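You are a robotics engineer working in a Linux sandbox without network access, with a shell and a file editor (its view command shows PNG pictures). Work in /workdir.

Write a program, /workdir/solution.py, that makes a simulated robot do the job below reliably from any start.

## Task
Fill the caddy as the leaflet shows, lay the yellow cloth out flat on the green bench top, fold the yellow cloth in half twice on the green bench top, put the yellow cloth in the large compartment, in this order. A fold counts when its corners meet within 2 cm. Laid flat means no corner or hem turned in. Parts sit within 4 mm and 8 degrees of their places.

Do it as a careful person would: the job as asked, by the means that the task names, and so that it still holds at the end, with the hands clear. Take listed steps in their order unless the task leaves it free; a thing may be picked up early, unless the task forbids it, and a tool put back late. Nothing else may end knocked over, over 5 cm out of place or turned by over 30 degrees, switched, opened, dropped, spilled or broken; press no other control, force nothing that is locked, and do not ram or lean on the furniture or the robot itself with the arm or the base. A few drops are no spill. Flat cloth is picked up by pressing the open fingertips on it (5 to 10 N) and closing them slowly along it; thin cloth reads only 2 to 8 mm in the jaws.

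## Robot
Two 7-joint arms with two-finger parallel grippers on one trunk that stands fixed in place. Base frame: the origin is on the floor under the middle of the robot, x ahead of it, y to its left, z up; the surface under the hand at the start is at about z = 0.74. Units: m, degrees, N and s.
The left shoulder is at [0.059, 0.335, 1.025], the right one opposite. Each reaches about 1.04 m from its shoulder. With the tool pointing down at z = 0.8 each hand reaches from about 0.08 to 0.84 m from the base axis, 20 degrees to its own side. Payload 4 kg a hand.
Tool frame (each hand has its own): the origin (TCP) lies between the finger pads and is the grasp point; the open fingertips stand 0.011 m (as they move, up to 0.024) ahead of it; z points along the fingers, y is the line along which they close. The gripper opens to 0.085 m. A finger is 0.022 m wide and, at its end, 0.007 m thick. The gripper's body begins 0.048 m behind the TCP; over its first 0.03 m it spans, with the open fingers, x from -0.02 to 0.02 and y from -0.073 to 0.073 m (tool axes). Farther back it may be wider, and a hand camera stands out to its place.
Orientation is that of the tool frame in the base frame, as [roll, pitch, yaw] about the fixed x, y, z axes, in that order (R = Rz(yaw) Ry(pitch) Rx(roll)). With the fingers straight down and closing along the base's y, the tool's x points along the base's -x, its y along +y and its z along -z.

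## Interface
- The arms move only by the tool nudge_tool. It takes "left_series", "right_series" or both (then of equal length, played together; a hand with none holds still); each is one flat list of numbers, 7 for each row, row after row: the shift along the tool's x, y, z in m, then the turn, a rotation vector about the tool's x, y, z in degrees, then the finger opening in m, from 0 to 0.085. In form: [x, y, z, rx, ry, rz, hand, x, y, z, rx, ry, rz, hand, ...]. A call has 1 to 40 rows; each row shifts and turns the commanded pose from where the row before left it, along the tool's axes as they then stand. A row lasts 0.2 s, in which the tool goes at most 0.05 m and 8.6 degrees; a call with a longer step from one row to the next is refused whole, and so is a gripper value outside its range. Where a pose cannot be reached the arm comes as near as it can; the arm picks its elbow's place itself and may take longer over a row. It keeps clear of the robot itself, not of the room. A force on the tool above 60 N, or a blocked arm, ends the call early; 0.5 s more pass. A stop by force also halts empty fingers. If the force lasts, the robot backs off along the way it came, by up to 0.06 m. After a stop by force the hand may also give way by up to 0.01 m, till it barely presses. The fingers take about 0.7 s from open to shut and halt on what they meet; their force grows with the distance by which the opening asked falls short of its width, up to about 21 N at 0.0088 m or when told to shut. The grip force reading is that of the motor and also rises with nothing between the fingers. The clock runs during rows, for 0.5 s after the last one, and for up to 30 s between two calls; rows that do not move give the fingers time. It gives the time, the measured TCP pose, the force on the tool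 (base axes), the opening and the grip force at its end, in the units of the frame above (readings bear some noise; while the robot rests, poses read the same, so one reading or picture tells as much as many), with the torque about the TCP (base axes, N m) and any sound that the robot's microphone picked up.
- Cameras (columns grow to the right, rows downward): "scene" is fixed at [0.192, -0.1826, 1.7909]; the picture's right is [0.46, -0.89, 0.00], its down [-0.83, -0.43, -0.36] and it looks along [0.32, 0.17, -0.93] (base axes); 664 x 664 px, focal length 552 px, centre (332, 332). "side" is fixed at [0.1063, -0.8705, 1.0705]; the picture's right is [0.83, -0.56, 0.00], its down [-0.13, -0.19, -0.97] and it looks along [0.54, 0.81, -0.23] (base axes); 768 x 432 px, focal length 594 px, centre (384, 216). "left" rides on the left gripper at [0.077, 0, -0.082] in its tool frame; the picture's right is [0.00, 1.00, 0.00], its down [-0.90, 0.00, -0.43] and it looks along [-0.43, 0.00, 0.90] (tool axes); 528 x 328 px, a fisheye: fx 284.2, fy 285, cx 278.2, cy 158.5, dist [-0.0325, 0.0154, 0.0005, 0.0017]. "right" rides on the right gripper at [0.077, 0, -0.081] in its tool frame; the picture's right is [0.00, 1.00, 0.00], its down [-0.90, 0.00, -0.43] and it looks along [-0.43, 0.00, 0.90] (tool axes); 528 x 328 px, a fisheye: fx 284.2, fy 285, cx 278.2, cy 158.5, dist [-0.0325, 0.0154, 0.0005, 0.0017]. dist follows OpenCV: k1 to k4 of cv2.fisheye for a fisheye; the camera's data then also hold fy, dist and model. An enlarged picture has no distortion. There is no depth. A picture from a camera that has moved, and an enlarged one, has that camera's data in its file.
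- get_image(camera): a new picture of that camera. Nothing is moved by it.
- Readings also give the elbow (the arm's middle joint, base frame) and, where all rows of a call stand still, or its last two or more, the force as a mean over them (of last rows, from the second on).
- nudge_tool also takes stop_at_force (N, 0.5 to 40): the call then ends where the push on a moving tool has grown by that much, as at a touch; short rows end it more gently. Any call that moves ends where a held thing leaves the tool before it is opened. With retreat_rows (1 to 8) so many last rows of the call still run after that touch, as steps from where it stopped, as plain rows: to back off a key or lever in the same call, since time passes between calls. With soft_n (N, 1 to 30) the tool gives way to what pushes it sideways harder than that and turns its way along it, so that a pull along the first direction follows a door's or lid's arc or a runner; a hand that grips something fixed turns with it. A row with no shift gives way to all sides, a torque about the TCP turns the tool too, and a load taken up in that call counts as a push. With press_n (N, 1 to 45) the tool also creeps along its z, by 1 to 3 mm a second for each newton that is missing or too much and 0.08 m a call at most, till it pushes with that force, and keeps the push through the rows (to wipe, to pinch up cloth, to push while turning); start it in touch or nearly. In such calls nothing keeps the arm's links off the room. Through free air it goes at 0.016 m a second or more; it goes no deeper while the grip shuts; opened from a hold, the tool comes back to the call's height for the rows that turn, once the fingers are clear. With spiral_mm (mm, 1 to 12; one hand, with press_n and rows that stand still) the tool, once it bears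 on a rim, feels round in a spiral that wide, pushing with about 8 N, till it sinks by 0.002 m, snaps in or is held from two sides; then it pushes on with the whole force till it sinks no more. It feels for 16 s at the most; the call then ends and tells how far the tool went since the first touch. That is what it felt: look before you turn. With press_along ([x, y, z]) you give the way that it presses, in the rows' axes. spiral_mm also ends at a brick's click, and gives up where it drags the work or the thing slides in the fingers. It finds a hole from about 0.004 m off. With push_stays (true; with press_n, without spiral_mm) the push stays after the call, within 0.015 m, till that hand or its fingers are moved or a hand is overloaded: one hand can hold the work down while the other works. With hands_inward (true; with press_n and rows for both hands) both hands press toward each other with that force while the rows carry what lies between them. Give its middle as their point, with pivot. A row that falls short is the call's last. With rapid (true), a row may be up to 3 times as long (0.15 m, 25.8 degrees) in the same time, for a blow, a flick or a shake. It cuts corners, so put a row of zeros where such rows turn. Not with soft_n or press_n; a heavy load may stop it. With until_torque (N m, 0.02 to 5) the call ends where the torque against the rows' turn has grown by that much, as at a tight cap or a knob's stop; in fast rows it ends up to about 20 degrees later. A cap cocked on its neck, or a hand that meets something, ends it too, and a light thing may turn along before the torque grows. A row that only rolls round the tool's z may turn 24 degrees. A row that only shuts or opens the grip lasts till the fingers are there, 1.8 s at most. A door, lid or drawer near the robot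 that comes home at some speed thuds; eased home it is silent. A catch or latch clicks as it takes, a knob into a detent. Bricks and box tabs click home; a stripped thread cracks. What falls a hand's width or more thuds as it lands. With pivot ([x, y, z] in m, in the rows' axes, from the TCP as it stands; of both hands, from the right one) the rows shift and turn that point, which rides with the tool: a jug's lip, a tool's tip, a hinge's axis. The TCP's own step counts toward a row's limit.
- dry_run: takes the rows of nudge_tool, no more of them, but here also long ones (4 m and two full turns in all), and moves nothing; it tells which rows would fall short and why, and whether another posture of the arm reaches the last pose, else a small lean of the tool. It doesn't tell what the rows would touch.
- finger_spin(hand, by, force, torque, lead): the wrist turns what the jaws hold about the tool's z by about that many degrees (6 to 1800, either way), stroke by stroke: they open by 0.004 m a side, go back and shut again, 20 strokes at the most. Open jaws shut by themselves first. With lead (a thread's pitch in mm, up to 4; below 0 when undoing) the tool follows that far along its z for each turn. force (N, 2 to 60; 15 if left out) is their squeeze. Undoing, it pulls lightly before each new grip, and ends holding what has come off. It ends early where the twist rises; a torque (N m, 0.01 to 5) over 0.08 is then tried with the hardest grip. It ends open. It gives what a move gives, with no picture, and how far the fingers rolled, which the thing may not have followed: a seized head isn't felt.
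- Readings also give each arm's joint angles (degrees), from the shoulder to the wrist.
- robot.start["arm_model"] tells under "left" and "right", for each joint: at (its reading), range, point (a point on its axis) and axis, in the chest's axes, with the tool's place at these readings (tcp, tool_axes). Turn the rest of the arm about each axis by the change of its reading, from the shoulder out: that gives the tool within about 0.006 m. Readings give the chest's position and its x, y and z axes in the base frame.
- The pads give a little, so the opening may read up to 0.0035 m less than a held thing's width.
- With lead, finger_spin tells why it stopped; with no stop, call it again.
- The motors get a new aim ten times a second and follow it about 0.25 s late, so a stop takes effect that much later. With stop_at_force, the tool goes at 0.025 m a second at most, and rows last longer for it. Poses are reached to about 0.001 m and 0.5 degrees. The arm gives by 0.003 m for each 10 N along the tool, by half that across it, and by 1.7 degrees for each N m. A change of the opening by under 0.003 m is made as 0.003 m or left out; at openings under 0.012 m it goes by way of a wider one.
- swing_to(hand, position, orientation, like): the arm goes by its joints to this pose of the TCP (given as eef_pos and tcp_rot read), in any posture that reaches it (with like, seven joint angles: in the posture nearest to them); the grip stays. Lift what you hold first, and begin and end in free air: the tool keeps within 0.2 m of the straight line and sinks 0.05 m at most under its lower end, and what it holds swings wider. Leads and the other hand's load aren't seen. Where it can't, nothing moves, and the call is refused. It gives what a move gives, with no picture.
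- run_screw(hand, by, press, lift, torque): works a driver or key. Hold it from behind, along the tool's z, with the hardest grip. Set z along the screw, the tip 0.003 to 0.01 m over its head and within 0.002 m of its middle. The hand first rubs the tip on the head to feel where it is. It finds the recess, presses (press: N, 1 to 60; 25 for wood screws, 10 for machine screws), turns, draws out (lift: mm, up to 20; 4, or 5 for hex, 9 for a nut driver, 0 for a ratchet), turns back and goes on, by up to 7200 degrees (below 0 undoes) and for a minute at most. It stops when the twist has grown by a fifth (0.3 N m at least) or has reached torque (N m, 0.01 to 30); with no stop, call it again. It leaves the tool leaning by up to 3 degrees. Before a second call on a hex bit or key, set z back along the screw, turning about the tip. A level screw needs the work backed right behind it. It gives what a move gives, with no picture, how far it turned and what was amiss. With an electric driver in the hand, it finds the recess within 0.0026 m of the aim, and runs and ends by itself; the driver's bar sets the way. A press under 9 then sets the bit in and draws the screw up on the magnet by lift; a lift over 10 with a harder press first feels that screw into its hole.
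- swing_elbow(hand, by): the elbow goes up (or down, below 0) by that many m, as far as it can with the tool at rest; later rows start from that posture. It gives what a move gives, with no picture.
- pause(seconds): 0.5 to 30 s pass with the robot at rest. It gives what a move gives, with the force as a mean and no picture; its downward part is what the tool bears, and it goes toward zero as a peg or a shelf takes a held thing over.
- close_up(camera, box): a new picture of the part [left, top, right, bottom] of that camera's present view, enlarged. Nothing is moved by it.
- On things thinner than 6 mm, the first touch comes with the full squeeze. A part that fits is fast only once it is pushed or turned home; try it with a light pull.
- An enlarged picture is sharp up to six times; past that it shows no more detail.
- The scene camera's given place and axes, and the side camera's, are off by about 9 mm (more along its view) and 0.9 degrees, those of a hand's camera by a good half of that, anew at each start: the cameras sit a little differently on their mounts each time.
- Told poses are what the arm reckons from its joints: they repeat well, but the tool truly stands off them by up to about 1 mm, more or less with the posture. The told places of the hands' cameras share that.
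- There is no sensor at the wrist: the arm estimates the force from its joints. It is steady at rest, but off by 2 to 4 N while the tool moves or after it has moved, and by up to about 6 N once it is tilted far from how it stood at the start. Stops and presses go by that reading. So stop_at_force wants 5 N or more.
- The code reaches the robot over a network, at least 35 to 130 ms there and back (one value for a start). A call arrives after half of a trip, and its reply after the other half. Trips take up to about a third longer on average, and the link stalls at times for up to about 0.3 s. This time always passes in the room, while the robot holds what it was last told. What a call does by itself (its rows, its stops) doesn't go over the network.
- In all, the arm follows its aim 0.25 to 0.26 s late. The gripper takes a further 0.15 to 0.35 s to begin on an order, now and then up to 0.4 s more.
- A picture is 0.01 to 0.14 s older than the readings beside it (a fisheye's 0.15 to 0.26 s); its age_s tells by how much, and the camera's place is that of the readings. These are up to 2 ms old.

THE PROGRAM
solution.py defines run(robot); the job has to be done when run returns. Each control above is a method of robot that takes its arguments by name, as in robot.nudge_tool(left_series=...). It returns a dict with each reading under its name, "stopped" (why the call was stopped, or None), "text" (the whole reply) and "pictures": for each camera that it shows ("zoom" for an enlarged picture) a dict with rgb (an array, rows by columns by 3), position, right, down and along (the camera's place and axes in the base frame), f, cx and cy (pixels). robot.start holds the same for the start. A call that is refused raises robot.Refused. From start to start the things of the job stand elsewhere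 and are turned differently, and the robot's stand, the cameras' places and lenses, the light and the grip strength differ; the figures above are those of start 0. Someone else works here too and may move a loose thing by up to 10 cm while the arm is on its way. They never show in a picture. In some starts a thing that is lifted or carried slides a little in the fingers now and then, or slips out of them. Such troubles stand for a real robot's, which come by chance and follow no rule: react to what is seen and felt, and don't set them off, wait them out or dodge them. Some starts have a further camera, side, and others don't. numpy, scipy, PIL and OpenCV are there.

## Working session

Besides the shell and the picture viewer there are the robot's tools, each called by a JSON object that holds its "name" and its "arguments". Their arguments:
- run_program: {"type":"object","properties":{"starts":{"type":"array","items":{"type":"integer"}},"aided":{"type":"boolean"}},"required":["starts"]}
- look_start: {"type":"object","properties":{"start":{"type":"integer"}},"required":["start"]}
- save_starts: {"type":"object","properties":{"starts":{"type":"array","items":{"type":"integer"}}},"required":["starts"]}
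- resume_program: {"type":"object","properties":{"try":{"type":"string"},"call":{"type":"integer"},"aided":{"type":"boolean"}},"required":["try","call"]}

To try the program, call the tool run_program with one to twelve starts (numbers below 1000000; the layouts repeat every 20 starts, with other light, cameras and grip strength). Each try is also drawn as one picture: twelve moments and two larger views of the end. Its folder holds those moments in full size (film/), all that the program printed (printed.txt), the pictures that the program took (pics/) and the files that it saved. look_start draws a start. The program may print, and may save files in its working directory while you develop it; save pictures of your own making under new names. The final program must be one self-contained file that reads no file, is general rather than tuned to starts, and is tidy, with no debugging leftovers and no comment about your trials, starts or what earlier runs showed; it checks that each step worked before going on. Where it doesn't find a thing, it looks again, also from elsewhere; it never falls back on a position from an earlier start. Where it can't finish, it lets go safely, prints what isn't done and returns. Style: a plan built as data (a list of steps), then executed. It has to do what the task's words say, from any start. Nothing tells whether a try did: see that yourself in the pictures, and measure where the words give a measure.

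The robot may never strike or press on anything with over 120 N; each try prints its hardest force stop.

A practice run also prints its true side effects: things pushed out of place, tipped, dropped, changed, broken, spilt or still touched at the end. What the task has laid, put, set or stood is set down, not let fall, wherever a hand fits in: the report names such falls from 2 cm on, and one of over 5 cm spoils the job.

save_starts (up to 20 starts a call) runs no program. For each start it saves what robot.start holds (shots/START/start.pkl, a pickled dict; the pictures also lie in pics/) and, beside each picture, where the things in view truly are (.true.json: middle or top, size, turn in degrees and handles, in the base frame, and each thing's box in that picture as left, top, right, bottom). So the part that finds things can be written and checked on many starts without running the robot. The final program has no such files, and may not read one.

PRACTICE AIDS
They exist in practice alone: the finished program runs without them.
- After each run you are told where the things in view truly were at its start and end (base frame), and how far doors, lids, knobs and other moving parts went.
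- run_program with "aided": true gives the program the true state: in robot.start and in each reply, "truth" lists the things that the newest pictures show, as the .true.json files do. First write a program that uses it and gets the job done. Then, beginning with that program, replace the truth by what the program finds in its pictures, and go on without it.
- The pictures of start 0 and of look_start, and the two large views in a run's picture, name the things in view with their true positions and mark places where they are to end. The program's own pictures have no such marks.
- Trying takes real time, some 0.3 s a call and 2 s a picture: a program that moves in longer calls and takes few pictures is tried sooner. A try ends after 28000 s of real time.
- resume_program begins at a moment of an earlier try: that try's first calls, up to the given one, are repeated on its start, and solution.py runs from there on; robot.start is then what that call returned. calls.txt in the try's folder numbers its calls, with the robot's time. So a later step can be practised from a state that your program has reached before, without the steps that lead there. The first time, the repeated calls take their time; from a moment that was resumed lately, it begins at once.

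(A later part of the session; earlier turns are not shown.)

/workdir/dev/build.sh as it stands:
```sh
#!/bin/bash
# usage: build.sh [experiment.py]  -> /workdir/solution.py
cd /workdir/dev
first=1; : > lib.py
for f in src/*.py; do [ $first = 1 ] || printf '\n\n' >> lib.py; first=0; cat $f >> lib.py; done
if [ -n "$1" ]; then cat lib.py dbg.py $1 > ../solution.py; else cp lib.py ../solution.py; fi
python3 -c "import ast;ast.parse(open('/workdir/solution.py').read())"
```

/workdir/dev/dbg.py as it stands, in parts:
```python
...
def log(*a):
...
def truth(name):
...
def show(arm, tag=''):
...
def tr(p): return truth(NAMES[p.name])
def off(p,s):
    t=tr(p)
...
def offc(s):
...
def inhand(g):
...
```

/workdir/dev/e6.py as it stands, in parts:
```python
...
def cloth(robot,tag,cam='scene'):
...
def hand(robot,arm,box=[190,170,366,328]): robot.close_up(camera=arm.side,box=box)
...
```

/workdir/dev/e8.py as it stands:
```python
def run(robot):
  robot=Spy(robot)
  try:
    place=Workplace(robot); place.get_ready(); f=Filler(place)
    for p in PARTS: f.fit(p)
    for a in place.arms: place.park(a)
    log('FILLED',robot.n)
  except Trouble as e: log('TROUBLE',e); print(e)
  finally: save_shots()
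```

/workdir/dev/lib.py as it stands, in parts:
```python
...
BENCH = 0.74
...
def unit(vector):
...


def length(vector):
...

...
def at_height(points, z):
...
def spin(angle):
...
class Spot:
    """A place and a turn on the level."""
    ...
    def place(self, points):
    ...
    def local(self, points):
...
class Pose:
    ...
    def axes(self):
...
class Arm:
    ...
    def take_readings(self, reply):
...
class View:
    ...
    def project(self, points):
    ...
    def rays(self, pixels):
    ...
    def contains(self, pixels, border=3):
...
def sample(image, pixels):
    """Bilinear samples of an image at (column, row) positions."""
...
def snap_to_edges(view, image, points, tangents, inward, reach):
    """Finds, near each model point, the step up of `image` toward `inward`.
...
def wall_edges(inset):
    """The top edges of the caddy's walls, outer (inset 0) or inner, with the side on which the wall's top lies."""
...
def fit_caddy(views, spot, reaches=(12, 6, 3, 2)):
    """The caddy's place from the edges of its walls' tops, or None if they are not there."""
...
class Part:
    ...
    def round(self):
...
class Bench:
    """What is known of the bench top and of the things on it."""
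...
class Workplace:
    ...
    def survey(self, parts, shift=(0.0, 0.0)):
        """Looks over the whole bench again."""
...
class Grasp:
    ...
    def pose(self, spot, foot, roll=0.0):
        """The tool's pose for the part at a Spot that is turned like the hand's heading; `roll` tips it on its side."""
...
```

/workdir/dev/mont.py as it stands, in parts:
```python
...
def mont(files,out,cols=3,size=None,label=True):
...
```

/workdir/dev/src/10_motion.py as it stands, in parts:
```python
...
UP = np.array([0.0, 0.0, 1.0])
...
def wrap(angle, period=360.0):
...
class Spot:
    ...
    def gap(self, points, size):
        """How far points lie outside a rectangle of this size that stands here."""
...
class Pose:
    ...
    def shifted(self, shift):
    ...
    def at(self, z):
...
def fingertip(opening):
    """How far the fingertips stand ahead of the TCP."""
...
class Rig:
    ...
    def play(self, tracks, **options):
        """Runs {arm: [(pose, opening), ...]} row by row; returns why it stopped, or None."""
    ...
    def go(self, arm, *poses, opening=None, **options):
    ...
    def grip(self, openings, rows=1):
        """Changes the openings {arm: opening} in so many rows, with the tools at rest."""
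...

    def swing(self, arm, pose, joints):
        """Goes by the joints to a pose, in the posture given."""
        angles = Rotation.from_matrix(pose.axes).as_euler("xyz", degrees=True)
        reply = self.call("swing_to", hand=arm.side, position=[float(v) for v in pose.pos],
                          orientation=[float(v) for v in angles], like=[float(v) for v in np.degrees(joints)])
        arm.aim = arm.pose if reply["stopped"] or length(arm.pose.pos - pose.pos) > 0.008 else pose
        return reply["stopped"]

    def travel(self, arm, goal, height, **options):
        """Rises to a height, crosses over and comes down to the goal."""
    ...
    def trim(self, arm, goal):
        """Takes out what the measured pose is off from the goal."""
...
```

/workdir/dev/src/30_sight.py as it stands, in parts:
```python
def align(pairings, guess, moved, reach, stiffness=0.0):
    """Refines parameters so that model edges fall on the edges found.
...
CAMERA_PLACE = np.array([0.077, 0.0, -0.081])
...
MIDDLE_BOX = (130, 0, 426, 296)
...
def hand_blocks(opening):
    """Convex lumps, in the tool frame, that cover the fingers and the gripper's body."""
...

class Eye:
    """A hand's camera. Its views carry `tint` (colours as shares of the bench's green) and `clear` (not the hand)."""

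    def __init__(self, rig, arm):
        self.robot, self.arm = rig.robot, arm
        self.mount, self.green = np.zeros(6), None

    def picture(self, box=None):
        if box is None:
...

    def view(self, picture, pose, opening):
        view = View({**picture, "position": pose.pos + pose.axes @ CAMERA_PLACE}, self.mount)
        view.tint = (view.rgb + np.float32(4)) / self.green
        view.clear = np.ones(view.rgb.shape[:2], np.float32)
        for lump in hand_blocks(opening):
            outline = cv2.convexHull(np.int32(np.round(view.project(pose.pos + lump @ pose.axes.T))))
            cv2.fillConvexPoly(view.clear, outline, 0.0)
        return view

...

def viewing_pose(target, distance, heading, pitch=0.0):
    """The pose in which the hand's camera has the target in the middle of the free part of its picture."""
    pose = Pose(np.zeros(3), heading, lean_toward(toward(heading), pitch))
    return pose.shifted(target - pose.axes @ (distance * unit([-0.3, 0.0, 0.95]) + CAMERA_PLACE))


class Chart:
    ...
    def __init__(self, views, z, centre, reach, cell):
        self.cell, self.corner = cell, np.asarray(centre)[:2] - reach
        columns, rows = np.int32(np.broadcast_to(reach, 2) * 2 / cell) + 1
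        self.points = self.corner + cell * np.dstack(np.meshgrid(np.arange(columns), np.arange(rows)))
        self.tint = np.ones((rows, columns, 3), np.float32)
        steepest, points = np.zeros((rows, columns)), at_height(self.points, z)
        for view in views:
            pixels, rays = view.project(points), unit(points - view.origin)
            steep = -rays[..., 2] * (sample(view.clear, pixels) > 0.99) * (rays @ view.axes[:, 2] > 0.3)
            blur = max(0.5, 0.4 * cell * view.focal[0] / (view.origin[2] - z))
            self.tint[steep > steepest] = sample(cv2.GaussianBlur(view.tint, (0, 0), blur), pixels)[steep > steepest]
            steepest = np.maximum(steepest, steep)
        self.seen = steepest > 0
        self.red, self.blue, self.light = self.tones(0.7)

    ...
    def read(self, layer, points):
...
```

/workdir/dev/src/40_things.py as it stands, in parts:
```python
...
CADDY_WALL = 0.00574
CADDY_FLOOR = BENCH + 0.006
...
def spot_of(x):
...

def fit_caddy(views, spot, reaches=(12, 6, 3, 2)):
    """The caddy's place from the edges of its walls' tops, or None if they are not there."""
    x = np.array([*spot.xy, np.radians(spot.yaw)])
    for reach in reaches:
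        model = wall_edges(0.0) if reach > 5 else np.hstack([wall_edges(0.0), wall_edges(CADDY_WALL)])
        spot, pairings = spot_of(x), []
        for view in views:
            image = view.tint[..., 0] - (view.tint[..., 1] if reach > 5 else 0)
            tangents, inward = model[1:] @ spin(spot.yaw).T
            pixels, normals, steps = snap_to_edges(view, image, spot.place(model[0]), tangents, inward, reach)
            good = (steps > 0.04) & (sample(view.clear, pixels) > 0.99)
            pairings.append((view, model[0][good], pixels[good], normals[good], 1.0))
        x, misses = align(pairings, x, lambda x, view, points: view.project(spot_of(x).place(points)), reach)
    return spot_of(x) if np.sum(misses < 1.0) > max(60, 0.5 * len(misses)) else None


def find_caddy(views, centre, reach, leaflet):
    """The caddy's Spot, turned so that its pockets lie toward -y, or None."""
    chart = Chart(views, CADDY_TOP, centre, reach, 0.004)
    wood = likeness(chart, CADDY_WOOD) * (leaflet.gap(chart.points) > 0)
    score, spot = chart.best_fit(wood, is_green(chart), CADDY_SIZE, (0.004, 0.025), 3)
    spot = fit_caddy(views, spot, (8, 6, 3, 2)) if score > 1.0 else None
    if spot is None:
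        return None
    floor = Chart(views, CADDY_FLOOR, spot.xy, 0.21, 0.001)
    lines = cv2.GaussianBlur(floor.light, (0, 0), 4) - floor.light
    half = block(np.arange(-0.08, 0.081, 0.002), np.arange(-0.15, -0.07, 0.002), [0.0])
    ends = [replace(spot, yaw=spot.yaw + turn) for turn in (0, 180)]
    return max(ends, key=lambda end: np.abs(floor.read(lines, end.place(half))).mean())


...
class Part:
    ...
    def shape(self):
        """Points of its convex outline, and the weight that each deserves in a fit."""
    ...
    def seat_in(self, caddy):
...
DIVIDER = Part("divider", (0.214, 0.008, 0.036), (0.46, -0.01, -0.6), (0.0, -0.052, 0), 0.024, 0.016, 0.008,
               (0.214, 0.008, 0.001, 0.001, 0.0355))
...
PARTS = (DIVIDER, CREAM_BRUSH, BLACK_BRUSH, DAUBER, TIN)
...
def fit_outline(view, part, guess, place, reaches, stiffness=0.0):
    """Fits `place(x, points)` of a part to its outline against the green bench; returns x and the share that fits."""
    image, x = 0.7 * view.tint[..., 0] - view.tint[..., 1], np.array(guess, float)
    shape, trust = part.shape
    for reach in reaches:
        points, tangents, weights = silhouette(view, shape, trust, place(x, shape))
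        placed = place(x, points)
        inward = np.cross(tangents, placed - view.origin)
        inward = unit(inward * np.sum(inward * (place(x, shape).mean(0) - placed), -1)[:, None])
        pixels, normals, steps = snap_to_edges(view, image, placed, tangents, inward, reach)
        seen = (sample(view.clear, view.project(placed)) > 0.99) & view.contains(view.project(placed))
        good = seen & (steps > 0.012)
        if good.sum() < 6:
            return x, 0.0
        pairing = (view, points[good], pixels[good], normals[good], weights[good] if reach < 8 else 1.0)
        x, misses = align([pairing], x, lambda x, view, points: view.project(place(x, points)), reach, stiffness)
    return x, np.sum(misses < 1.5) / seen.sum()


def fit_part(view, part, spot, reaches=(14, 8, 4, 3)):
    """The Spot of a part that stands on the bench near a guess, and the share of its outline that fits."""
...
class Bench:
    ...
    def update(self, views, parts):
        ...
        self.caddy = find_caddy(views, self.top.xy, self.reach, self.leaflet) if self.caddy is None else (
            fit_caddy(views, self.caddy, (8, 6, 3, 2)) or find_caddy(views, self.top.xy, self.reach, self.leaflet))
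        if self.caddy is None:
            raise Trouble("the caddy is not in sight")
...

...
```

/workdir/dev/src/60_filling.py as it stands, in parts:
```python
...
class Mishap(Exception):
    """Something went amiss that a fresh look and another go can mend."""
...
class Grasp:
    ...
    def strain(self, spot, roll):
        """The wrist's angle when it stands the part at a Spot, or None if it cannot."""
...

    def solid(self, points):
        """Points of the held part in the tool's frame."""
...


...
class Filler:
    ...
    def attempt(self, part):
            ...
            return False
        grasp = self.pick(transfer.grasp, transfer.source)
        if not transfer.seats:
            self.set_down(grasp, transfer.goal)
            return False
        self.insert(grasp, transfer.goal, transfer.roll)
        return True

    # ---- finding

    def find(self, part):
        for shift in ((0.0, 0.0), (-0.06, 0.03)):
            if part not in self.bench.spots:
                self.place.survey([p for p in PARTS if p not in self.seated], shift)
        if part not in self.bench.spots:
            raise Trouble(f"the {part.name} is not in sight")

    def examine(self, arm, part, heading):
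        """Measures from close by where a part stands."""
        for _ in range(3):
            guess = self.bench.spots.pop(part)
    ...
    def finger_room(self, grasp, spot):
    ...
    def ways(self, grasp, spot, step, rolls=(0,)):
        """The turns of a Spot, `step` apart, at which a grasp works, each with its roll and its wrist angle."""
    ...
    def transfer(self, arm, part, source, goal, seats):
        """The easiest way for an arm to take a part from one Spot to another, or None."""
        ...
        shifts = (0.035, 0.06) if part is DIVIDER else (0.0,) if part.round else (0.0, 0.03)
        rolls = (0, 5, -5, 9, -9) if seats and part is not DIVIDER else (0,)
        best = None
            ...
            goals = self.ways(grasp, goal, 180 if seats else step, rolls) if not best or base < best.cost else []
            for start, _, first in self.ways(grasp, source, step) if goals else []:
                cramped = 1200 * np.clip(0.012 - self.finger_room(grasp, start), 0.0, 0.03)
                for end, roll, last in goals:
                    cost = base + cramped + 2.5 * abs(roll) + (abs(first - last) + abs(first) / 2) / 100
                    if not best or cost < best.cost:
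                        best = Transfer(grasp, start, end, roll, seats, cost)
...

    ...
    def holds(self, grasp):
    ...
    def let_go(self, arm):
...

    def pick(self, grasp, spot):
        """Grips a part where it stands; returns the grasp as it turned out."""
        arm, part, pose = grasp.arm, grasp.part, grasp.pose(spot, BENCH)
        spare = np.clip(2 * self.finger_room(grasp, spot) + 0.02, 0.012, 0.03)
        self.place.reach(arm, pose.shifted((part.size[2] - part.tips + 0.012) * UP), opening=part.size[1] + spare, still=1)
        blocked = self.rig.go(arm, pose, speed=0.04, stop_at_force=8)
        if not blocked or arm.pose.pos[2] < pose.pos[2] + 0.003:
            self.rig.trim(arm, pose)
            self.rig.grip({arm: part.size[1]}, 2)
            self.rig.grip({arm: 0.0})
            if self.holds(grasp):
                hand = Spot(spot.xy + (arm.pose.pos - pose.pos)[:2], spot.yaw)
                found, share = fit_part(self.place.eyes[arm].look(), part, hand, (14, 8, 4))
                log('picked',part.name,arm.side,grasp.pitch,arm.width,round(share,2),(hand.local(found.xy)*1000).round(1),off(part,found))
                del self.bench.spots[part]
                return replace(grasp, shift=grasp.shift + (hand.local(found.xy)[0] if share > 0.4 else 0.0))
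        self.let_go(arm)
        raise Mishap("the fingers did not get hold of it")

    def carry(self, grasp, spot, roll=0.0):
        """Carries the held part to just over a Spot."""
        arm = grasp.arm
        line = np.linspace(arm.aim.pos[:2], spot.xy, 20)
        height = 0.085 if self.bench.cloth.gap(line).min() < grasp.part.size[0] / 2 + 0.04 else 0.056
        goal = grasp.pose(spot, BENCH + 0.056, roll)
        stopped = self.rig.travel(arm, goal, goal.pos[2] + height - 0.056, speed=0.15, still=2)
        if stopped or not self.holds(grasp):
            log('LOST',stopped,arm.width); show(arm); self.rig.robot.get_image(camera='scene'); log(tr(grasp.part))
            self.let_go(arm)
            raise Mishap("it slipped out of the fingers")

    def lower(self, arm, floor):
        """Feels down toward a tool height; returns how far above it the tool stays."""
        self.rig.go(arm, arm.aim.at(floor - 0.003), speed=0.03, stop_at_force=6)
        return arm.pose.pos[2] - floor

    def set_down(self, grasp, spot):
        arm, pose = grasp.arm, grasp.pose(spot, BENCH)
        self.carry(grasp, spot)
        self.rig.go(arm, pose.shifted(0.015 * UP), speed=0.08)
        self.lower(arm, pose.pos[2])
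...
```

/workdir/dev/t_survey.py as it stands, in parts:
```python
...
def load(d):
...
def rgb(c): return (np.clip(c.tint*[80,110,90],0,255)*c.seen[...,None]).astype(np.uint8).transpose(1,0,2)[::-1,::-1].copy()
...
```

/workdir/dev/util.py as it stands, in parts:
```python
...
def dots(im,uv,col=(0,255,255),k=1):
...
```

```bash
cd /workdir/dev; cat > t6.py <<'EOF'
from t_survey import *
def stats(views,spot):
    model=wall_edges(0.0); out=[]
    for view in views:
        pts=spot.place(model[0]); tangents,inward=model[1:]@spin(spot.yaw).T
        px=view.project(pts); vis=view.contains(px,6)&(sample(view.clear,px)>0.99)&(unit(pts-view.origin)@view.axes[:,2]>0.3)
        pixels,normals,steps=snap_to_edges(view,view.tint[...,0],pts,tangents,inward,2)
        hit=(steps>0.04)&(length(pixels-px)<1.0)
        def green(p):
            t=sample(view.tint,view.project(p))+1e-3; return (np.log(t[:,0]/t[:,1])<0.15)
        g=green(pts-0.005*inward)|green(at_height(pts-0.006*inward,BENCH))
        wood=~green(pts+0.003*inward)
        ax=np.abs(model[1][:,0])>0.5
        out+=[(int((vis&a).sum()),int((vis&a&hit).sum()),int((vis&a&g&wood).sum())) for a in (ax,~ax)]
    return out
for d in sorted(glob.glob('/workdir/runs/036*'),key=lambda d:int(d.split('start')[1])):
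    i,S,eyes,views=load(d); b=Bench(views); prior=b.caddy
    for s in S[12:]:
        if s['pic'].get('model')!='fisheye' or s['read'][s['cam']+'_grip_width']>0.06: continue
        e=eyes[s['cam']]; e.arm.take_readings(s['read']); v=e.view(s['pic'],e.arm.pose,e.arm.width)
        c=fit_caddy([v],prior,(8,6,3,2)); t=[t for t in s['truth'] if 'caddy' in t['name']][0]
        print(i,s['n'],c and (c.local(t['centre'])*1000).round(1),stats([v],c or prior))
        prior=c or prior
EOF
python3 t6.py
```

```text
0 31 [ 0.1 -0.2] [(42, 41, 42), (46, 45, 45)]
0 53 [-0.3 -0.5] [(27, 27, 27), (21, 17, 15)]
0 75 [-0.6 -0.1] [(14, 13, 14), (27, 21, 21)]
0 115 [-0.6  0.2] [(25, 25, 25), (33, 32, 32)]
0 136 [-0.5  0.4] [(26, 26, 26), (23, 21, 22)]
1 29 [-0.9 -0.6] [(39, 39, 34), (44, 43, 43)]
1 52 [-0.8 -0.9] [(27, 26, 27), (20, 14, 14)]
1 74 [-0.8 -0.2] [(16, 16, 15), (44, 38, 34)]
1 96 [-1.  -0.8] [(11, 11, 11), (38, 37, 37)]
1 135 [-1.3 -1.1] [(20, 14, 14), (30, 29, 29)]
2 31 [-0.4 -0.7] [(39, 39, 35), (46, 46, 44)]
2 54 [-1.1 -0.6] [(30, 30, 26), (23, 14, 16)]
2 76 [0.6 0.5] [(11, 11, 11), (41, 41, 41)]
2 100 [0.2 1.1] [(26, 26, 26), (38, 31, 37)]
2 139 [0.5 0.8] [(25, 25, 25), (19, 12, 17)]
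3 31 [ 0.2 -0.9] [(32, 32, 32), (42, 41, 41)]
3 54 [-0.1 -0.4] [(29, 28, 29), (20, 15, 15)]
3 76 [ 0.3 -0.2] [(11, 11, 11), (46, 46, 46)]
3 100 [ 0.3 -1.7] [(12, 12, 12), (38, 37, 37)]
3 124 [0.  0.3] [(26, 26, 26), (25, 23, 24)]
4 31 [0.3 0.5] [(34, 34, 34), (42, 39, 42)]
4 53 [0.4 0.4] [(25, 25, 25), (49, 45, 49)]
4 76 [0.5 0.8] [(16, 16, 15), (46, 41, 46)]
4 99 [-0.2  0.5] [(11, 11, 11), (39, 38, 38)]
4 121 [-0.4  0.2] [(20, 14, 14), (32, 31, 31)]
5 31 [ 0.4 -0.5] [(35, 35, 35), (46, 46, 45)]
5 54 [ 0.3 -0.3] [(27, 27, 27), (51, 50, 51)]
5 77 [ 0.6 -0.3] [(19, 17, 16), (47, 42, 41)]
5 99 [ 0.5 -1.3] [(12, 8, 12), (41, 36, 40)]
5 121 None [(20, 6, 14), (28, 27, 28)]
6 31 [-0.5  0.5] [(43, 43, 43), (48, 48, 48)]
6 71 [-1.1  0.1] [(30, 29, 30), (22, 18, 17)]
6 94 [-0.7  0.3] [(15, 15, 15), (27, 22, 22)]
6 116 [  0.6 -54.8] [(13, 3, 0), (35, 27, 35)]
6 155 None [(20, 2, 0), (30, 0, 1)]
7 31 [ 0.1 -1. ] [(44, 44, 44), (45, 45, 43)]
7 71 [ 0.2 -0.6] [(34, 33, 34), (22, 16, 16)]
7 110 [ 0.1 -0.5] [(18, 18, 18), (28, 23, 22)]
7 132 [ 0.3 -0.7] [(12, 12, 12), (39, 38, 38)]
7 155 [ 0.2 -0.9] [(19, 14, 14), (33, 32, 32)]
8 31 [ 0.7 -0.4] [(33, 30, 29), (40, 39, 34)]
8 55 [0.6 0.6] [(30, 29, 30), (20, 15, 14)]
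8 78 None [(14, 5, 12), (26, 21, 20)]
8 117 [  0.4 -37.8] [(12, 2, 0), (39, 39, 39)]
8 156 [  0.4 -29.2] [(19, 2, 0), (32, 29, 32)]
9 31 [ 0.4 -1.1] [(38, 23, 38), (44, 43, 43)]
9 53 [-0.3 -0.2] [(26, 25, 26), (47, 47, 47)]
9 77 [-0.7 -0.1] [(16, 16, 16), (28, 19, 22)]
9 101 [-0.4  0.8] [(26, 26, 26), (39, 37, 38)]
9 124 None [(19, 0, 14), (30, 10, 29)]
10 31 [0.5 0.6] [(33, 33, 33), (37, 36, 36)]
11 31 [ 0. -1.] [(41, 41, 41), (44, 43, 43)]
11 51 [-0.1 -1. ] [(28, 27, 28), (20, 18, 14)]
11 73 [ 0.3 -1. ] [(13, 13, 13), (26, 23, 20)]
11 95 [ 0.1 -0.1] [(26, 26, 26), (34, 32, 33)]
11 117 [ 0.1 -0.1] [(26, 26, 26), (22, 20, 21)]
```

```bash
cd /workdir/dev; python3 - <<'EOF'
import re
p='src/40_things.py'; s=open(p).read()
old=s[s.index('def fit_caddy'):s.index('def find_caddy')]
new='''def shows_caddy(views, spot):
    """Whether the side walls and the end walls both show where they should, with the green bench beyond them."""
    points, tangents, inward = wall_edges(0.0)
    ends, seen, found = np.abs(tangents[:, 0]) > 0.5, 0, 0
    points, tangents, inward = spot.place(points), tangents @ spin(spot.yaw).T, inward @ spin(spot.yaw).T
    for view in views:
        pixels, _, steps = snap_to_edges(view, view.tint[..., 0], points, tangents, inward, 2)
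        beyond = view.green_at(points - 0.005 * inward) | view.green_at(at_height(points - 0.006 * inward, BENCH))
        seen = seen + view.sees(points)
        found = found + (view.sees(points) & beyond & (steps > 0.04) & (length(pixels - view.project(points)) < 1.2))
    return all(found[walls].sum() >= max(6, 0.45 * seen[walls].sum()) for walls in (ends, ~ends))


def fit_caddy(views, spot, reaches=(8, 6, 3, 2)):
    """The caddy's place from the edges of its walls' tops, or None if they are not there."""
    x = np.array([*spot.xy, np.radians(spot.yaw)])
    for reach in reaches:
        model = wall_edges(0.0) if reach > 5 else np.hstack([wall_edges(0.0), wall_edges(CADDY_WALL)])
        spot, pairings = spot_of(x), []
        for view in views:
            image = view.tint[..., 0] - (view.tint[..., 1] if reach > 5 else 0)
            tangents, inward = model[1:] @ spin(spot.yaw).T
            pixels, normals, steps = snap_to_edges(view, image, spot.place(model[0]), tangents, inward, reach)
            good = (steps > 0.04) & view.sees(spot.place(model[0]))
            pairings.append((view, model[0][good], pixels[good], normals[good], 1.0))
        x, _ = align(pairings, x, lambda x, view, points: view.project(spot_of(x).place(points)), reach)
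    return spot_of(x) if shows_caddy(views, spot_of(x)) else None


'''
s=s.replace(old,new).replace("fit_caddy(views, spot, (8, 6, 3, 2)) if","fit_caddy(views, spot) if").replace("fit_caddy(views, self.caddy, (8, 6, 3, 2))","fit_caddy(views, self.caddy)")
s=s.replace("seen = (sample(view.clear, view.project(placed)) > 0.99) & view.contains(view.project(placed))","seen = view.sees(placed)")
open(p,'w').write(s)
p='src/30_sight.py'; s=open(p).read()
old=s[s.index('class Eye:'):s.index('    def __init__(self, rig, arm):')]
new='''class HandView(View):
    """A hand camera's view: `tint` has its colours as shares of the bench's green, `clear` is 0 on the hand."""

    def __init__(self, picture, mount, green, pose, lumps):
        super().__init__({**picture, "position": pose.pos + pose.axes @ CAMERA_PLACE}, mount)
        self.tint = (self.rgb + np.float32(4)) / green
        self.clear = np.ones(self.rgb.shape[:2], np.float32)
        for lump in lumps:
            outline = cv2.convexHull(np.int32(np.round(self.project(pose.pos + lump @ pose.axes.T))))
            cv2.fillConvexPoly(self.clear, outline, 0.0)

    def sees(self, points):
        pixels, ahead = self.project(points), unit(points - self.origin) @ self.axes[:, 2]
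        return self.contains(pixels) & (sample(self.clear, pixels) > 0.99) & (ahead > 0.3)

    def green_at(self, points):
        tint = sample(self.tint, self.project(points))
        return tint[..., 0] < 1.16 * tint[..., 1]


class Eye:
    """A hand's camera."""

'''
s=s.replace(old,new)
old=s[s.index('    def view(self, picture, pose, opening):'):s.index('def viewing_pose')]
new='''    def view(self, picture, pose, opening, held=()):
        return HandView(picture, self.mount, self.green, pose, [*hand_blocks(opening), *held])

    def look(self, box=MIDDLE_BOX, held=()):
        return self.view(self.picture(box), self.arm.pose, self.arm.width, held)


'''
s=s.replace(old,new)
s=s.replace('''            pixels, rays = view.project(points), unit(points - view.origin)
            steep = -rays[..., 2] * (sample(view.clear, pixels) > 0.99) * (rays @ view.axes[:, 2] > 0.3)
''','''            pixels, steep = view.project(points), unit(view.origin - points)[..., 2] * view.sees(points)
''')
open(p,'w').write(s)
EOF
./build.sh; cat > t6.py <<'EOF'
from t_survey import *
for d in sorted(glob.glob('/workdir/runs/036*'),key=lambda d:int(d.split('start')[1])):
    i,S,eyes,views=load(d); b=Bench(views); prior=b.caddy; out=[]
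    for s in S[12:]:
        if s['pic'].get('model')!='fisheye' or s['read'][s['cam']+'_grip_width']>0.06: continue
        e=eyes[s['cam']]; e.arm.take_readings(s['read']); v=e.view(s['pic'],e.arm.pose,e.arm.width)
        c=fit_caddy([v],prior,(24,12,6,3,2)); t=[t for t in s['truth'] if 'caddy' in t['name']][0]
        out.append(c and (c.local(t['centre'])*1000).round(1).tolist())
        prior=c or prior
    print(i,out)
EOF
python3 t6.py
```

```text
0 [[0.1, -0.2], [-0.3, -0.5], [-0.6, -0.1], [-0.6, 0.2], [-0.5, 0.4]]
1 [[-0.9, -0.6], [-0.8, -0.9], [-0.8, -0.2], [-1.0, -0.8], [-1.3, -1.1]]
2 [[-0.4, -0.7], [-1.0, -0.6], [0.6, 0.5], [0.2, 1.1], [0.5, 0.8]]
3 [[0.2, -0.9], [-0.1, -0.4], [0.3, -0.2], [0.3, -1.7], [0.0, 0.3]]
4 [[0.3, 0.5], [0.4, 0.4], [0.5, 0.8], [-0.2, 0.5], [-0.4, 0.2]]
5 [[0.4, -0.5], [0.3, -0.3], [0.6, -0.3], [0.5, -1.3], None]
6 [[-0.5, 0.5], [-1.1, 0.1], [-0.7, 0.3], None, None]
7 [[0.1, -1.0], [0.1, -0.6], [0.1, -0.5], [0.3, -0.7], [0.2, -0.9]]
8 [[0.7, -0.4], [0.6, 0.6], [0.3, 1.1], None, None]
9 [[0.4, -1.1], [-0.3, -0.2], [-0.7, -0.1], [-0.4, 0.8], None]
10 [[0.5, 0.6]]
11 [[0.0, -1.0], [-0.1, -1.0], [0.3, -1.0], [0.1, -0.1], [0.1, -0.1]]
```

```bash
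cd /workdir/dev; cat > t7.py <<'EOF'
from t_survey import *
ims=[]
for d,n in (('036_start5',121),('036_start9',124)):
    i,S,eyes,views=load('/workdir/runs/'+d)
    for s in S[12:]:
        if s['n']!=n: continue
        e=eyes[s['cam']]; e.arm.take_readings(s['read']); v=e.view(s['pic'],e.arm.pose,e.arm.width)
        t=[t for t in s['truth'] if 'caddy' in t['name']][0]; c=Spot(np.array(t['centre'][:2]),t['yaw'])
        im=cv2.resize(v.rgb,None,fx=1.5,fy=1.5); dots(im,v.project(c.place(wall_edges(0)[0])),k=1.5); ims.append(im)
        for r in ((8,6,3,2),(3,2),(24,12,6,3,2)):
            f=fit_caddy([v],c,r); print(f and f.local(c.xy)*1000)
mont(ims,'/workdir/my/a.png',2,None)
EOF
python3 t7.py
```

```text
None
None
None
None
None
None
```

View /workdir/my/a.png

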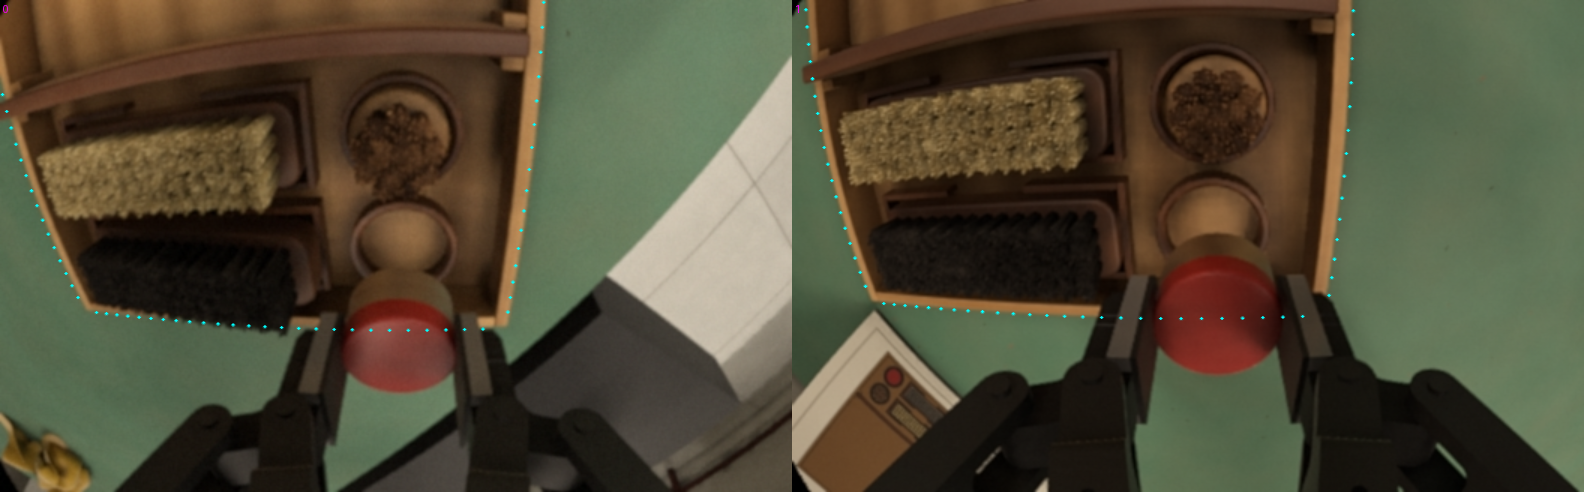

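```bash
cd /workdir/dev; python3 - <<'EOF'
p='src/40_things.py'; s=open(p).read()
s=s.replace("snap_to_edges(view, view.tint[..., 0], points, tangents, inward, 2)","snap_to_edges(view, view.redness(0.5), points, tangents, inward, 2)")
s=s.replace("image = view.tint[..., 0] - (view.tint[..., 1] if reach > 5 else 0)","image = view.redness(1.0 if reach > 5 else 0.5)")
s=s.replace("image, x = 0.7 * view.tint[..., 0] - view.tint[..., 1], np.array(guess, float)","image, x = 0.7 * view.redness(1.4), np.array(guess, float)")
s=s.replace("(steps > 0.04)","(steps > 0.03)")
open(p,'w').write(s)
p='src/30_sight.py'; s=open(p).read()
s=s.replace('''    def green_at(self, points):''','''    def redness(self, green_weight):
        return self.tint[..., 0] - green_weight * self.tint[..., 1]

    def green_at(self, points):''')
open(p,'w').write(s)
EOF
./build.sh; python3 t6.py
```

```text
0 [[0.0, -0.2], [-0.3, -0.5], [-0.6, -0.1], [-0.6, 0.2], [-0.5, 0.4]]
1 [[-0.9, -0.6], [-0.8, -0.9], [-0.8, -0.2], [-1.0, -0.9], [-1.3, -1.1]]
2 [[-0.4, -0.7], [-0.9, -0.6], [0.6, 0.5], [0.2, 1.1], [0.5, 0.8]]
3 [[0.2, -0.8], [-0.2, -0.4], [0.4, -0.2], [0.3, -1.7], [-0.0, 0.3]]
4 [[0.3, 0.5], [0.4, 0.4], [0.6, 0.8], [-0.2, 0.5], [-0.4, 0.1]]
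5 [[0.4, -0.4], [0.4, -0.3], [0.6, -0.3], [0.5, -1.3], None]
6 [[-0.5, 0.5], [-1.0, 0.1], [-0.7, 0.3], None, None]
7 [[0.1, -1.0], [0.2, -0.6], [0.2, -0.5], [0.3, -0.7], [0.1, -0.9]]
8 [[0.7, -0.4], [0.6, 0.6], [0.3, 1.1], None, None]
9 [[0.3, -1.1], [-0.3, -0.2], [-0.6, -0.1], [-0.4, 0.8], None]
10 [[0.5, 0.6]]
11 [[0.0, -1.0], [-0.1, -1.0], [0.3, -1.0], [0.1, -0.1], [0.1, -0.1]]
```

```bash
cd /workdir/dev; cat > t7.py <<'EOF'
from t_survey import *
import lib
ims=[]
for d,n in (('036_start5',121),('036_start9',124)):
    i,S,eyes,views=load('/workdir/runs/'+d)
    for s in S[12:]:
        if s['n']!=n: continue
        e=eyes[s['cam']]; e.arm.take_readings(s['read']); v=e.view(s['pic'],e.arm.pose,e.arm.width)
        t=[t for t in s['truth'] if 'caddy' in t['name']][0]; c=Spot(np.array(t['centre'][:2]),t['yaw'])
        def sh(views,spot):
            points, tangents, inward = wall_edges(0.0); ends=np.abs(tangents[:, 0]) > 0.5
            points, tangents, inward = spot.place(points), tangents @ spin(spot.yaw).T, inward @ spin(spot.yaw).T
            pixels, _, steps = snap_to_edges(v, v.redness(0.5), points, tangents, inward, 2); k=v.sees(points)&ends
            print(spot.local(c.xy)*1000,steps[k].round(2),length(pixels-v.project(points))[k].round(1),(v.green_at(points - 0.005 * inward) | v.green_at(at_height(points - 0.006 * inward, BENCH)))[k]*1)
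        lib.shows_caddy=sh
        for r in ((8,6,3,2),(24,12,6,3,2)):
            f=fit_caddy([v],c,r)
EOF
python3 t7.py
```

```text
[-0.8636 -0.4166] [0.16 0.15 0.13 0.13 0.08 0.07 0.06 0.   0.   0.   0.   0.   0.   0.   0.   0.01 0.02 0.   0.02 0.01] [0.5 0.4 0.2 0.1 0.2 0.1 0.1 1.7 3.4 3.9 4.  4.  4.  4.  4.  0.2 1.3 3.  0.8 0.6] [1 1 1 1 1 1 1 1 1 1 1 1 1 1 0 0 0 0 0 0]
[-0.8615 -0.4145] [0.16 0.15 0.13 0.13 0.08 0.07 0.06 0.   0.   0.   0.   0.   0.   0.   0.   0.01 0.02 0.   0.02 0.01] [0.5 0.4 0.2 0.1 0.2 0.1 0.1 1.7 3.4 3.9 4.  4.  4.  4.  4.  0.2 1.3 3.  0.8 0.6] [1 1 1 1 1 1 1 1 1 1 1 1 1 1 0 0 0 0 0 0]
[ 0.3156 -0.4714] [0.25 0.24 0.23 0.22 0.22 0.22 0.21 0.19 0.19 0.2  0.2  0.21 0.21 0.2  0.   0.   0.   0.   0.01] [0.1 0.1 0.1 0.2 0.1 0.1 0.1 0.1 0.3 0.2 0.3 0.2 0.2 0.2 0.1 4.  4.  4.  1.4] [1 1 1 1 1 1 1 1 1 1 1 1 1 1 0 0 0 0 0]
[ 0.3159 -0.4702] [0.25 0.24 0.23 0.22 0.22 0.22 0.21 0.19 0.19 0.2  0.2  0.21 0.21 0.2  0.   0.   0.   0.   0.01] [0.1 0.1 0.1 0.2 0.1 0.1 0.1 0.1 0.3 0.2 0.3 0.2 0.2 0.2 0.1 4.  4.  4.  1.4] [1 1 1 1 1 1 1 1 1 1 1 1 1 1 0 0 0 0 0]
```

```bash
cd /workdir/dev; python3 - <<'EOF'
p='src/40_things.py'; s=open(p).read()
s=s.replace("0.45 * seen[walls]","0.4 * seen[walls]")
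open(p,'w').write(s)
p='src/10_motion.py'; s=open(p).read()
old=s[s.index('    def swing(self'):s.index('        """Goes by the joints')]
s=s.replace(old,'''    def bear_down(self, arm, poses, newtons):
        """Runs through poses, one a row, while pressing straight down."""
        down = [float(value) for value in -arm.aim.axes[2]]
        self.play({arm: [(pose, arm.opening) for pose in poses]}, press_n=newtons, press_along=down)

'''+old)
open(p,'w').write(s)

p='src/60_filling.py'; s=open(p).read()
s=s.replace("rolls = (0, 5, -5, 9, -9) if seats and part is not DIVIDER else (0,)","rolls = (0,) if not seats else (12, -12) if part is DIVIDER else (6, -6, 9, -9)")
s=s.replace('''                for end, roll, last in goals:
                    cost = base + cramped + 2.5 * abs(roll) + (abs(first - last) + abs(first) / 2) / 100
''','''                for end, roll, last, slant in goals:
                    cost = base + cramped + abs(roll) / 10 + slant * (30 if part is DIVIDER else 2.5)
                    cost += (abs(first - last) + abs(first) / 2) / 100
''')
s=s.replace('''            for start, _, first in self.ways(grasp, source, step) if goals else []:
''','''            goals = [(end, roll, last, abs(grasp.least_roll(end, roll))) for end, roll, last in goals]
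            for start, _, first in self.ways(grasp, source, step) if goals else []:
''')
s=s.replace('''    def solid(self, points):''','''    def least_roll(self, spot, roll):
        """How much of a roll has to stay for the arm to reach a Spot."""
        return next((roll * share for share in (0.0, 0.3, 0.6) if self.strain(spot, roll * share) is not None), roll)

    def solid(self, points):''')
old=s[s.index("        grasp = self.pick(transfer.grasp"):s.index("    # ---- finding")]
s=s.replace(old,'''        grasp = self.pick(transfer.grasp, transfer.source)
        if not transfer.seats:
            self.set_down(grasp, transfer.goal)
            return False
        seat = self.sight_seat(grasp, transfer)
        if seat is None:
            self.set_down(grasp, transfer.source)
            self.place.survey(self.loose())
            raise Mishap("the caddy is not where it was")
        if not self.insert(grasp, seat, transfer.roll):
            self.rig.go(arm, arm.aim.shifted(0.03 * UP), speed=0.06)
            self.set_down(grasp, transfer.source)
            raise Mishap("it did not go home")
        return True

    def loose(self):
        return [part for part in PARTS if part not in self.seated]

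''')
s=s.replace("self.place.survey([p for p in PARTS if p not in self.seated], shift)","self.place.survey(self.loose(), shift)")
old=s[s.index("    def pick(self"):]
s=s.replace(old,'''    def pick(self, grasp, spot):
        """Grips a part where it stands; returns the grasp as it turned out."""
        arm, part, pose = grasp.arm, grasp.part, grasp.pose(spot, BENCH)
        spare = np.clip(2 * self.finger_room(grasp, spot) + 0.02, 0.012, 0.03)
        above = pose.shifted((part.size[2] - part.tips + 0.015) * UP)
        self.place.reach(arm, above, opening=part.size[1] + spare, still=3)
        found, share = fit_part(self.place.eyes[arm].look(), part, spot, (20, 10, 4))
        log('pre',part.name,round(share,2),(spot.local(found.xy)*1000).round(1),off(part,found))
        if share < 0.35 or length(found.xy - spot.xy) > 0.006:
            raise Mishap("it is not where it was")
        blocked = self.rig.go(arm, pose, speed=0.04, stop_at_force=8)
        if not blocked or arm.pose.pos[2] < pose.pos[2] + 0.003:
            self.rig.trim(arm, pose)
            if self.clasp(grasp):
                hand = Spot(spot.xy + (arm.pose.pos - pose.pos)[:2], spot.yaw)
                found, share = fit_part(self.place.eyes[arm].look(), part, hand, (14, 8, 4))
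                log('picked',part.name,arm.side,grasp.pitch,arm.width,round(share,2),(hand.local(found.xy)*1000).round(1),off(part,found))
                del self.bench.spots[part]
                return replace(grasp, shift=grasp.shift + (hand.local(found.xy)[0] if share > 0.4 else 0.0))
        self.let_go(arm)
        raise Mishap("the fingers did not get hold of it")

    def clasp(self, grasp):
        self.rig.grip({grasp.arm: grasp.part.size[1]}, 2)
        self.rig.grip({grasp.arm: 0.0})
        return self.holds(grasp)

    def check_hold(self, grasp):
        if not self.holds(grasp):
            log('LOST',grasp.arm.width); show(grasp.arm); self.rig.robot.get_image(camera='scene'); log(tr(grasp.part))
            self.let_go(grasp.arm)
            raise Mishap("it slipped out of the fingers")

    def carry(self, grasp, spot, roll=0.0):
        """Carries the held part to just over a Spot."""
        arm = grasp.arm
        line = np.linspace(arm.aim.pos[:2], spot.xy, 20)
        height = 0.085 if self.bench.cloth.gap(line).min() < grasp.part.size[0] / 2 + 0.04 else 0.056
        goal = grasp.pose(spot, BENCH + 0.056, roll)
        self.rig.travel(arm, goal, goal.pos[2] + height - 0.056, speed=0.15, still=2)
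        self.check_hold(grasp)

    def set_down(self, grasp, spot):
        arm, pose = grasp.arm, grasp.pose(spot, BENCH)
        self.carry(grasp, spot)
        self.rig.go(arm, pose.shifted(-0.003 * UP), speed=0.03, stop_at_force=6)
        self.rig.bear_down(arm, [arm.aim] * 5, 6)
        log('set',grasp.part.name,round((arm.pose.pos[2]-pose.pos[2])*1000,1))
        self.let_go(arm)
        self.bench.spots[grasp.part] = spot

    def sight_seat(self, grasp, transfer):
        """Carries the part over its seat and looks at the caddy; returns the seat as it lies now, or None."""
        self.carry(grasp, transfer.goal, transfer.roll)
        view = self.place.eyes[grasp.arm].look(None, [grasp.solid(grasp.part.shape[0])])
        caddy = fit_caddy([view], self.bench.caddy, (16, 8, 6, 3, 2))
        log('hover',caddy and offc(caddy), 'in hand',inhand(grasp),transfer.roll,grasp.least_roll(transfer.goal,transfer.roll))
        if caddy is None:
            return None
        self.bench.caddy = caddy
        seat = grasp.part.seat_in(caddy)
        return replace(seat, yaw=transfer.goal.yaw + wrap(seat.yaw - transfer.goal.yaw, 180))

    def insert(self, grasp, seat, roll):
        """Dips the part's low edge into the seat, slides it against the seat's side and rights it there.

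        Returns whether it is home; if not, it is in the hand.
        """
        arm, part = grasp.arm, grasp.part
        side, last = np.sign(roll), grasp.least_roll(seat, roll)
        home = grasp.pose(seat, CADDY_FLOOR, last)

        def pose(x, y, tilt, foot):
            return grasp.pose(replace(seat, xy=seat.place([x, side * y])), foot, tilt)

        sweep = 0.0 if part.round else 0.0025
        entry = pose(sweep, 0.0025, roll, CADDY_FLOOR)
        self.rig.go(arm, entry.at(arm.aim.pos[2]), speed=0.05)
        self.rig.go(arm, entry.shifted((part.rim - 0.004) * UP), speed=0.03, stop_at_force=5)
        foot = CADDY_FLOOR + arm.pose.pos[2] - entry.pos[2]
        rows = (0, 2, 7, 9, 15, 21, 24, 30)
        course = np.array([(sweep, 0.0025, roll), (sweep, 0.0025, roll), (-sweep, 0.0025, roll), (0, 0.0025, roll),
                           (0, -0.0028, roll), (0, -0.002, last), (0, 0, last), (0, 0, last)])
        steps = np.array([np.interp(range(rows[-1]), rows, values) for values in course.T]).T
        self.rig.bear_down(arm, [pose(*step, foot) for step in steps], 6)
        log('foot',round((foot-CADDY_FLOOR)*1000,1),'left',round((arm.pose.pos[2]-home.pos[2])*1000,1),arm.force,inhand(grasp))
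        self.check_hold(grasp)
        if arm.pose.pos[2] > home.pos[2] + 0.009:
            return False
        rise = self.feel_top(grasp, home)
        self.rig.robot.get_image(camera=arm.side)
        t=tr(part); c=truth('wooden caddy'); log('SEATED',part.name,'rise',round(rise*1000,1),t and ((Spot(np.array(c['centre'][:2]),c['yaw']).local(t['centre'])-part.seat[:2])*1000).round(1),t and round((t['centre'][2]-part.size[2]/2-CADDY_FLOOR)*1000),t and t.get('tilt'),'caddy',offc(self.bench.caddy))
        if abs(rise) < 0.0025:
            return True
        self.rig.grip({arm: part.size[1] + 0.012})
        self.rig.go(arm, home.shifted(rise * UP), speed=0.03, stop_at_force=6)
        self.clasp(grasp)
        self.check_hold(grasp)
        return False

    def feel_top(self, grasp, home):
        """Lets go and taps the part's top with the shut fingers; returns how far above its place that is."""
        arm, part = grasp.arm, grasp.part
        tap = home.shifted((part.size[2] - part.tips + fingertip(0.0) - fingertip(part.gauge)) * UP)
        self.rig.grip({arm: arm.width + 0.007}, 2)
        self.rig.go(arm, tap.shifted(0.018 * UP), speed=0.08)
        self.rig.grip({arm: 0.0})
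        self.rig.go(arm, tap.shifted(-0.005 * UP), speed=0.02, stop_at_force=5)
        rise = arm.pose.pos[2] - tap.pos[2]
        self.rig.go(arm, tap.shifted(0.02 * UP), speed=0.08)
        return rise
''')
open(p,'w').write(s)
EOF
./build.sh e8.py
```

```text
(no output)
```

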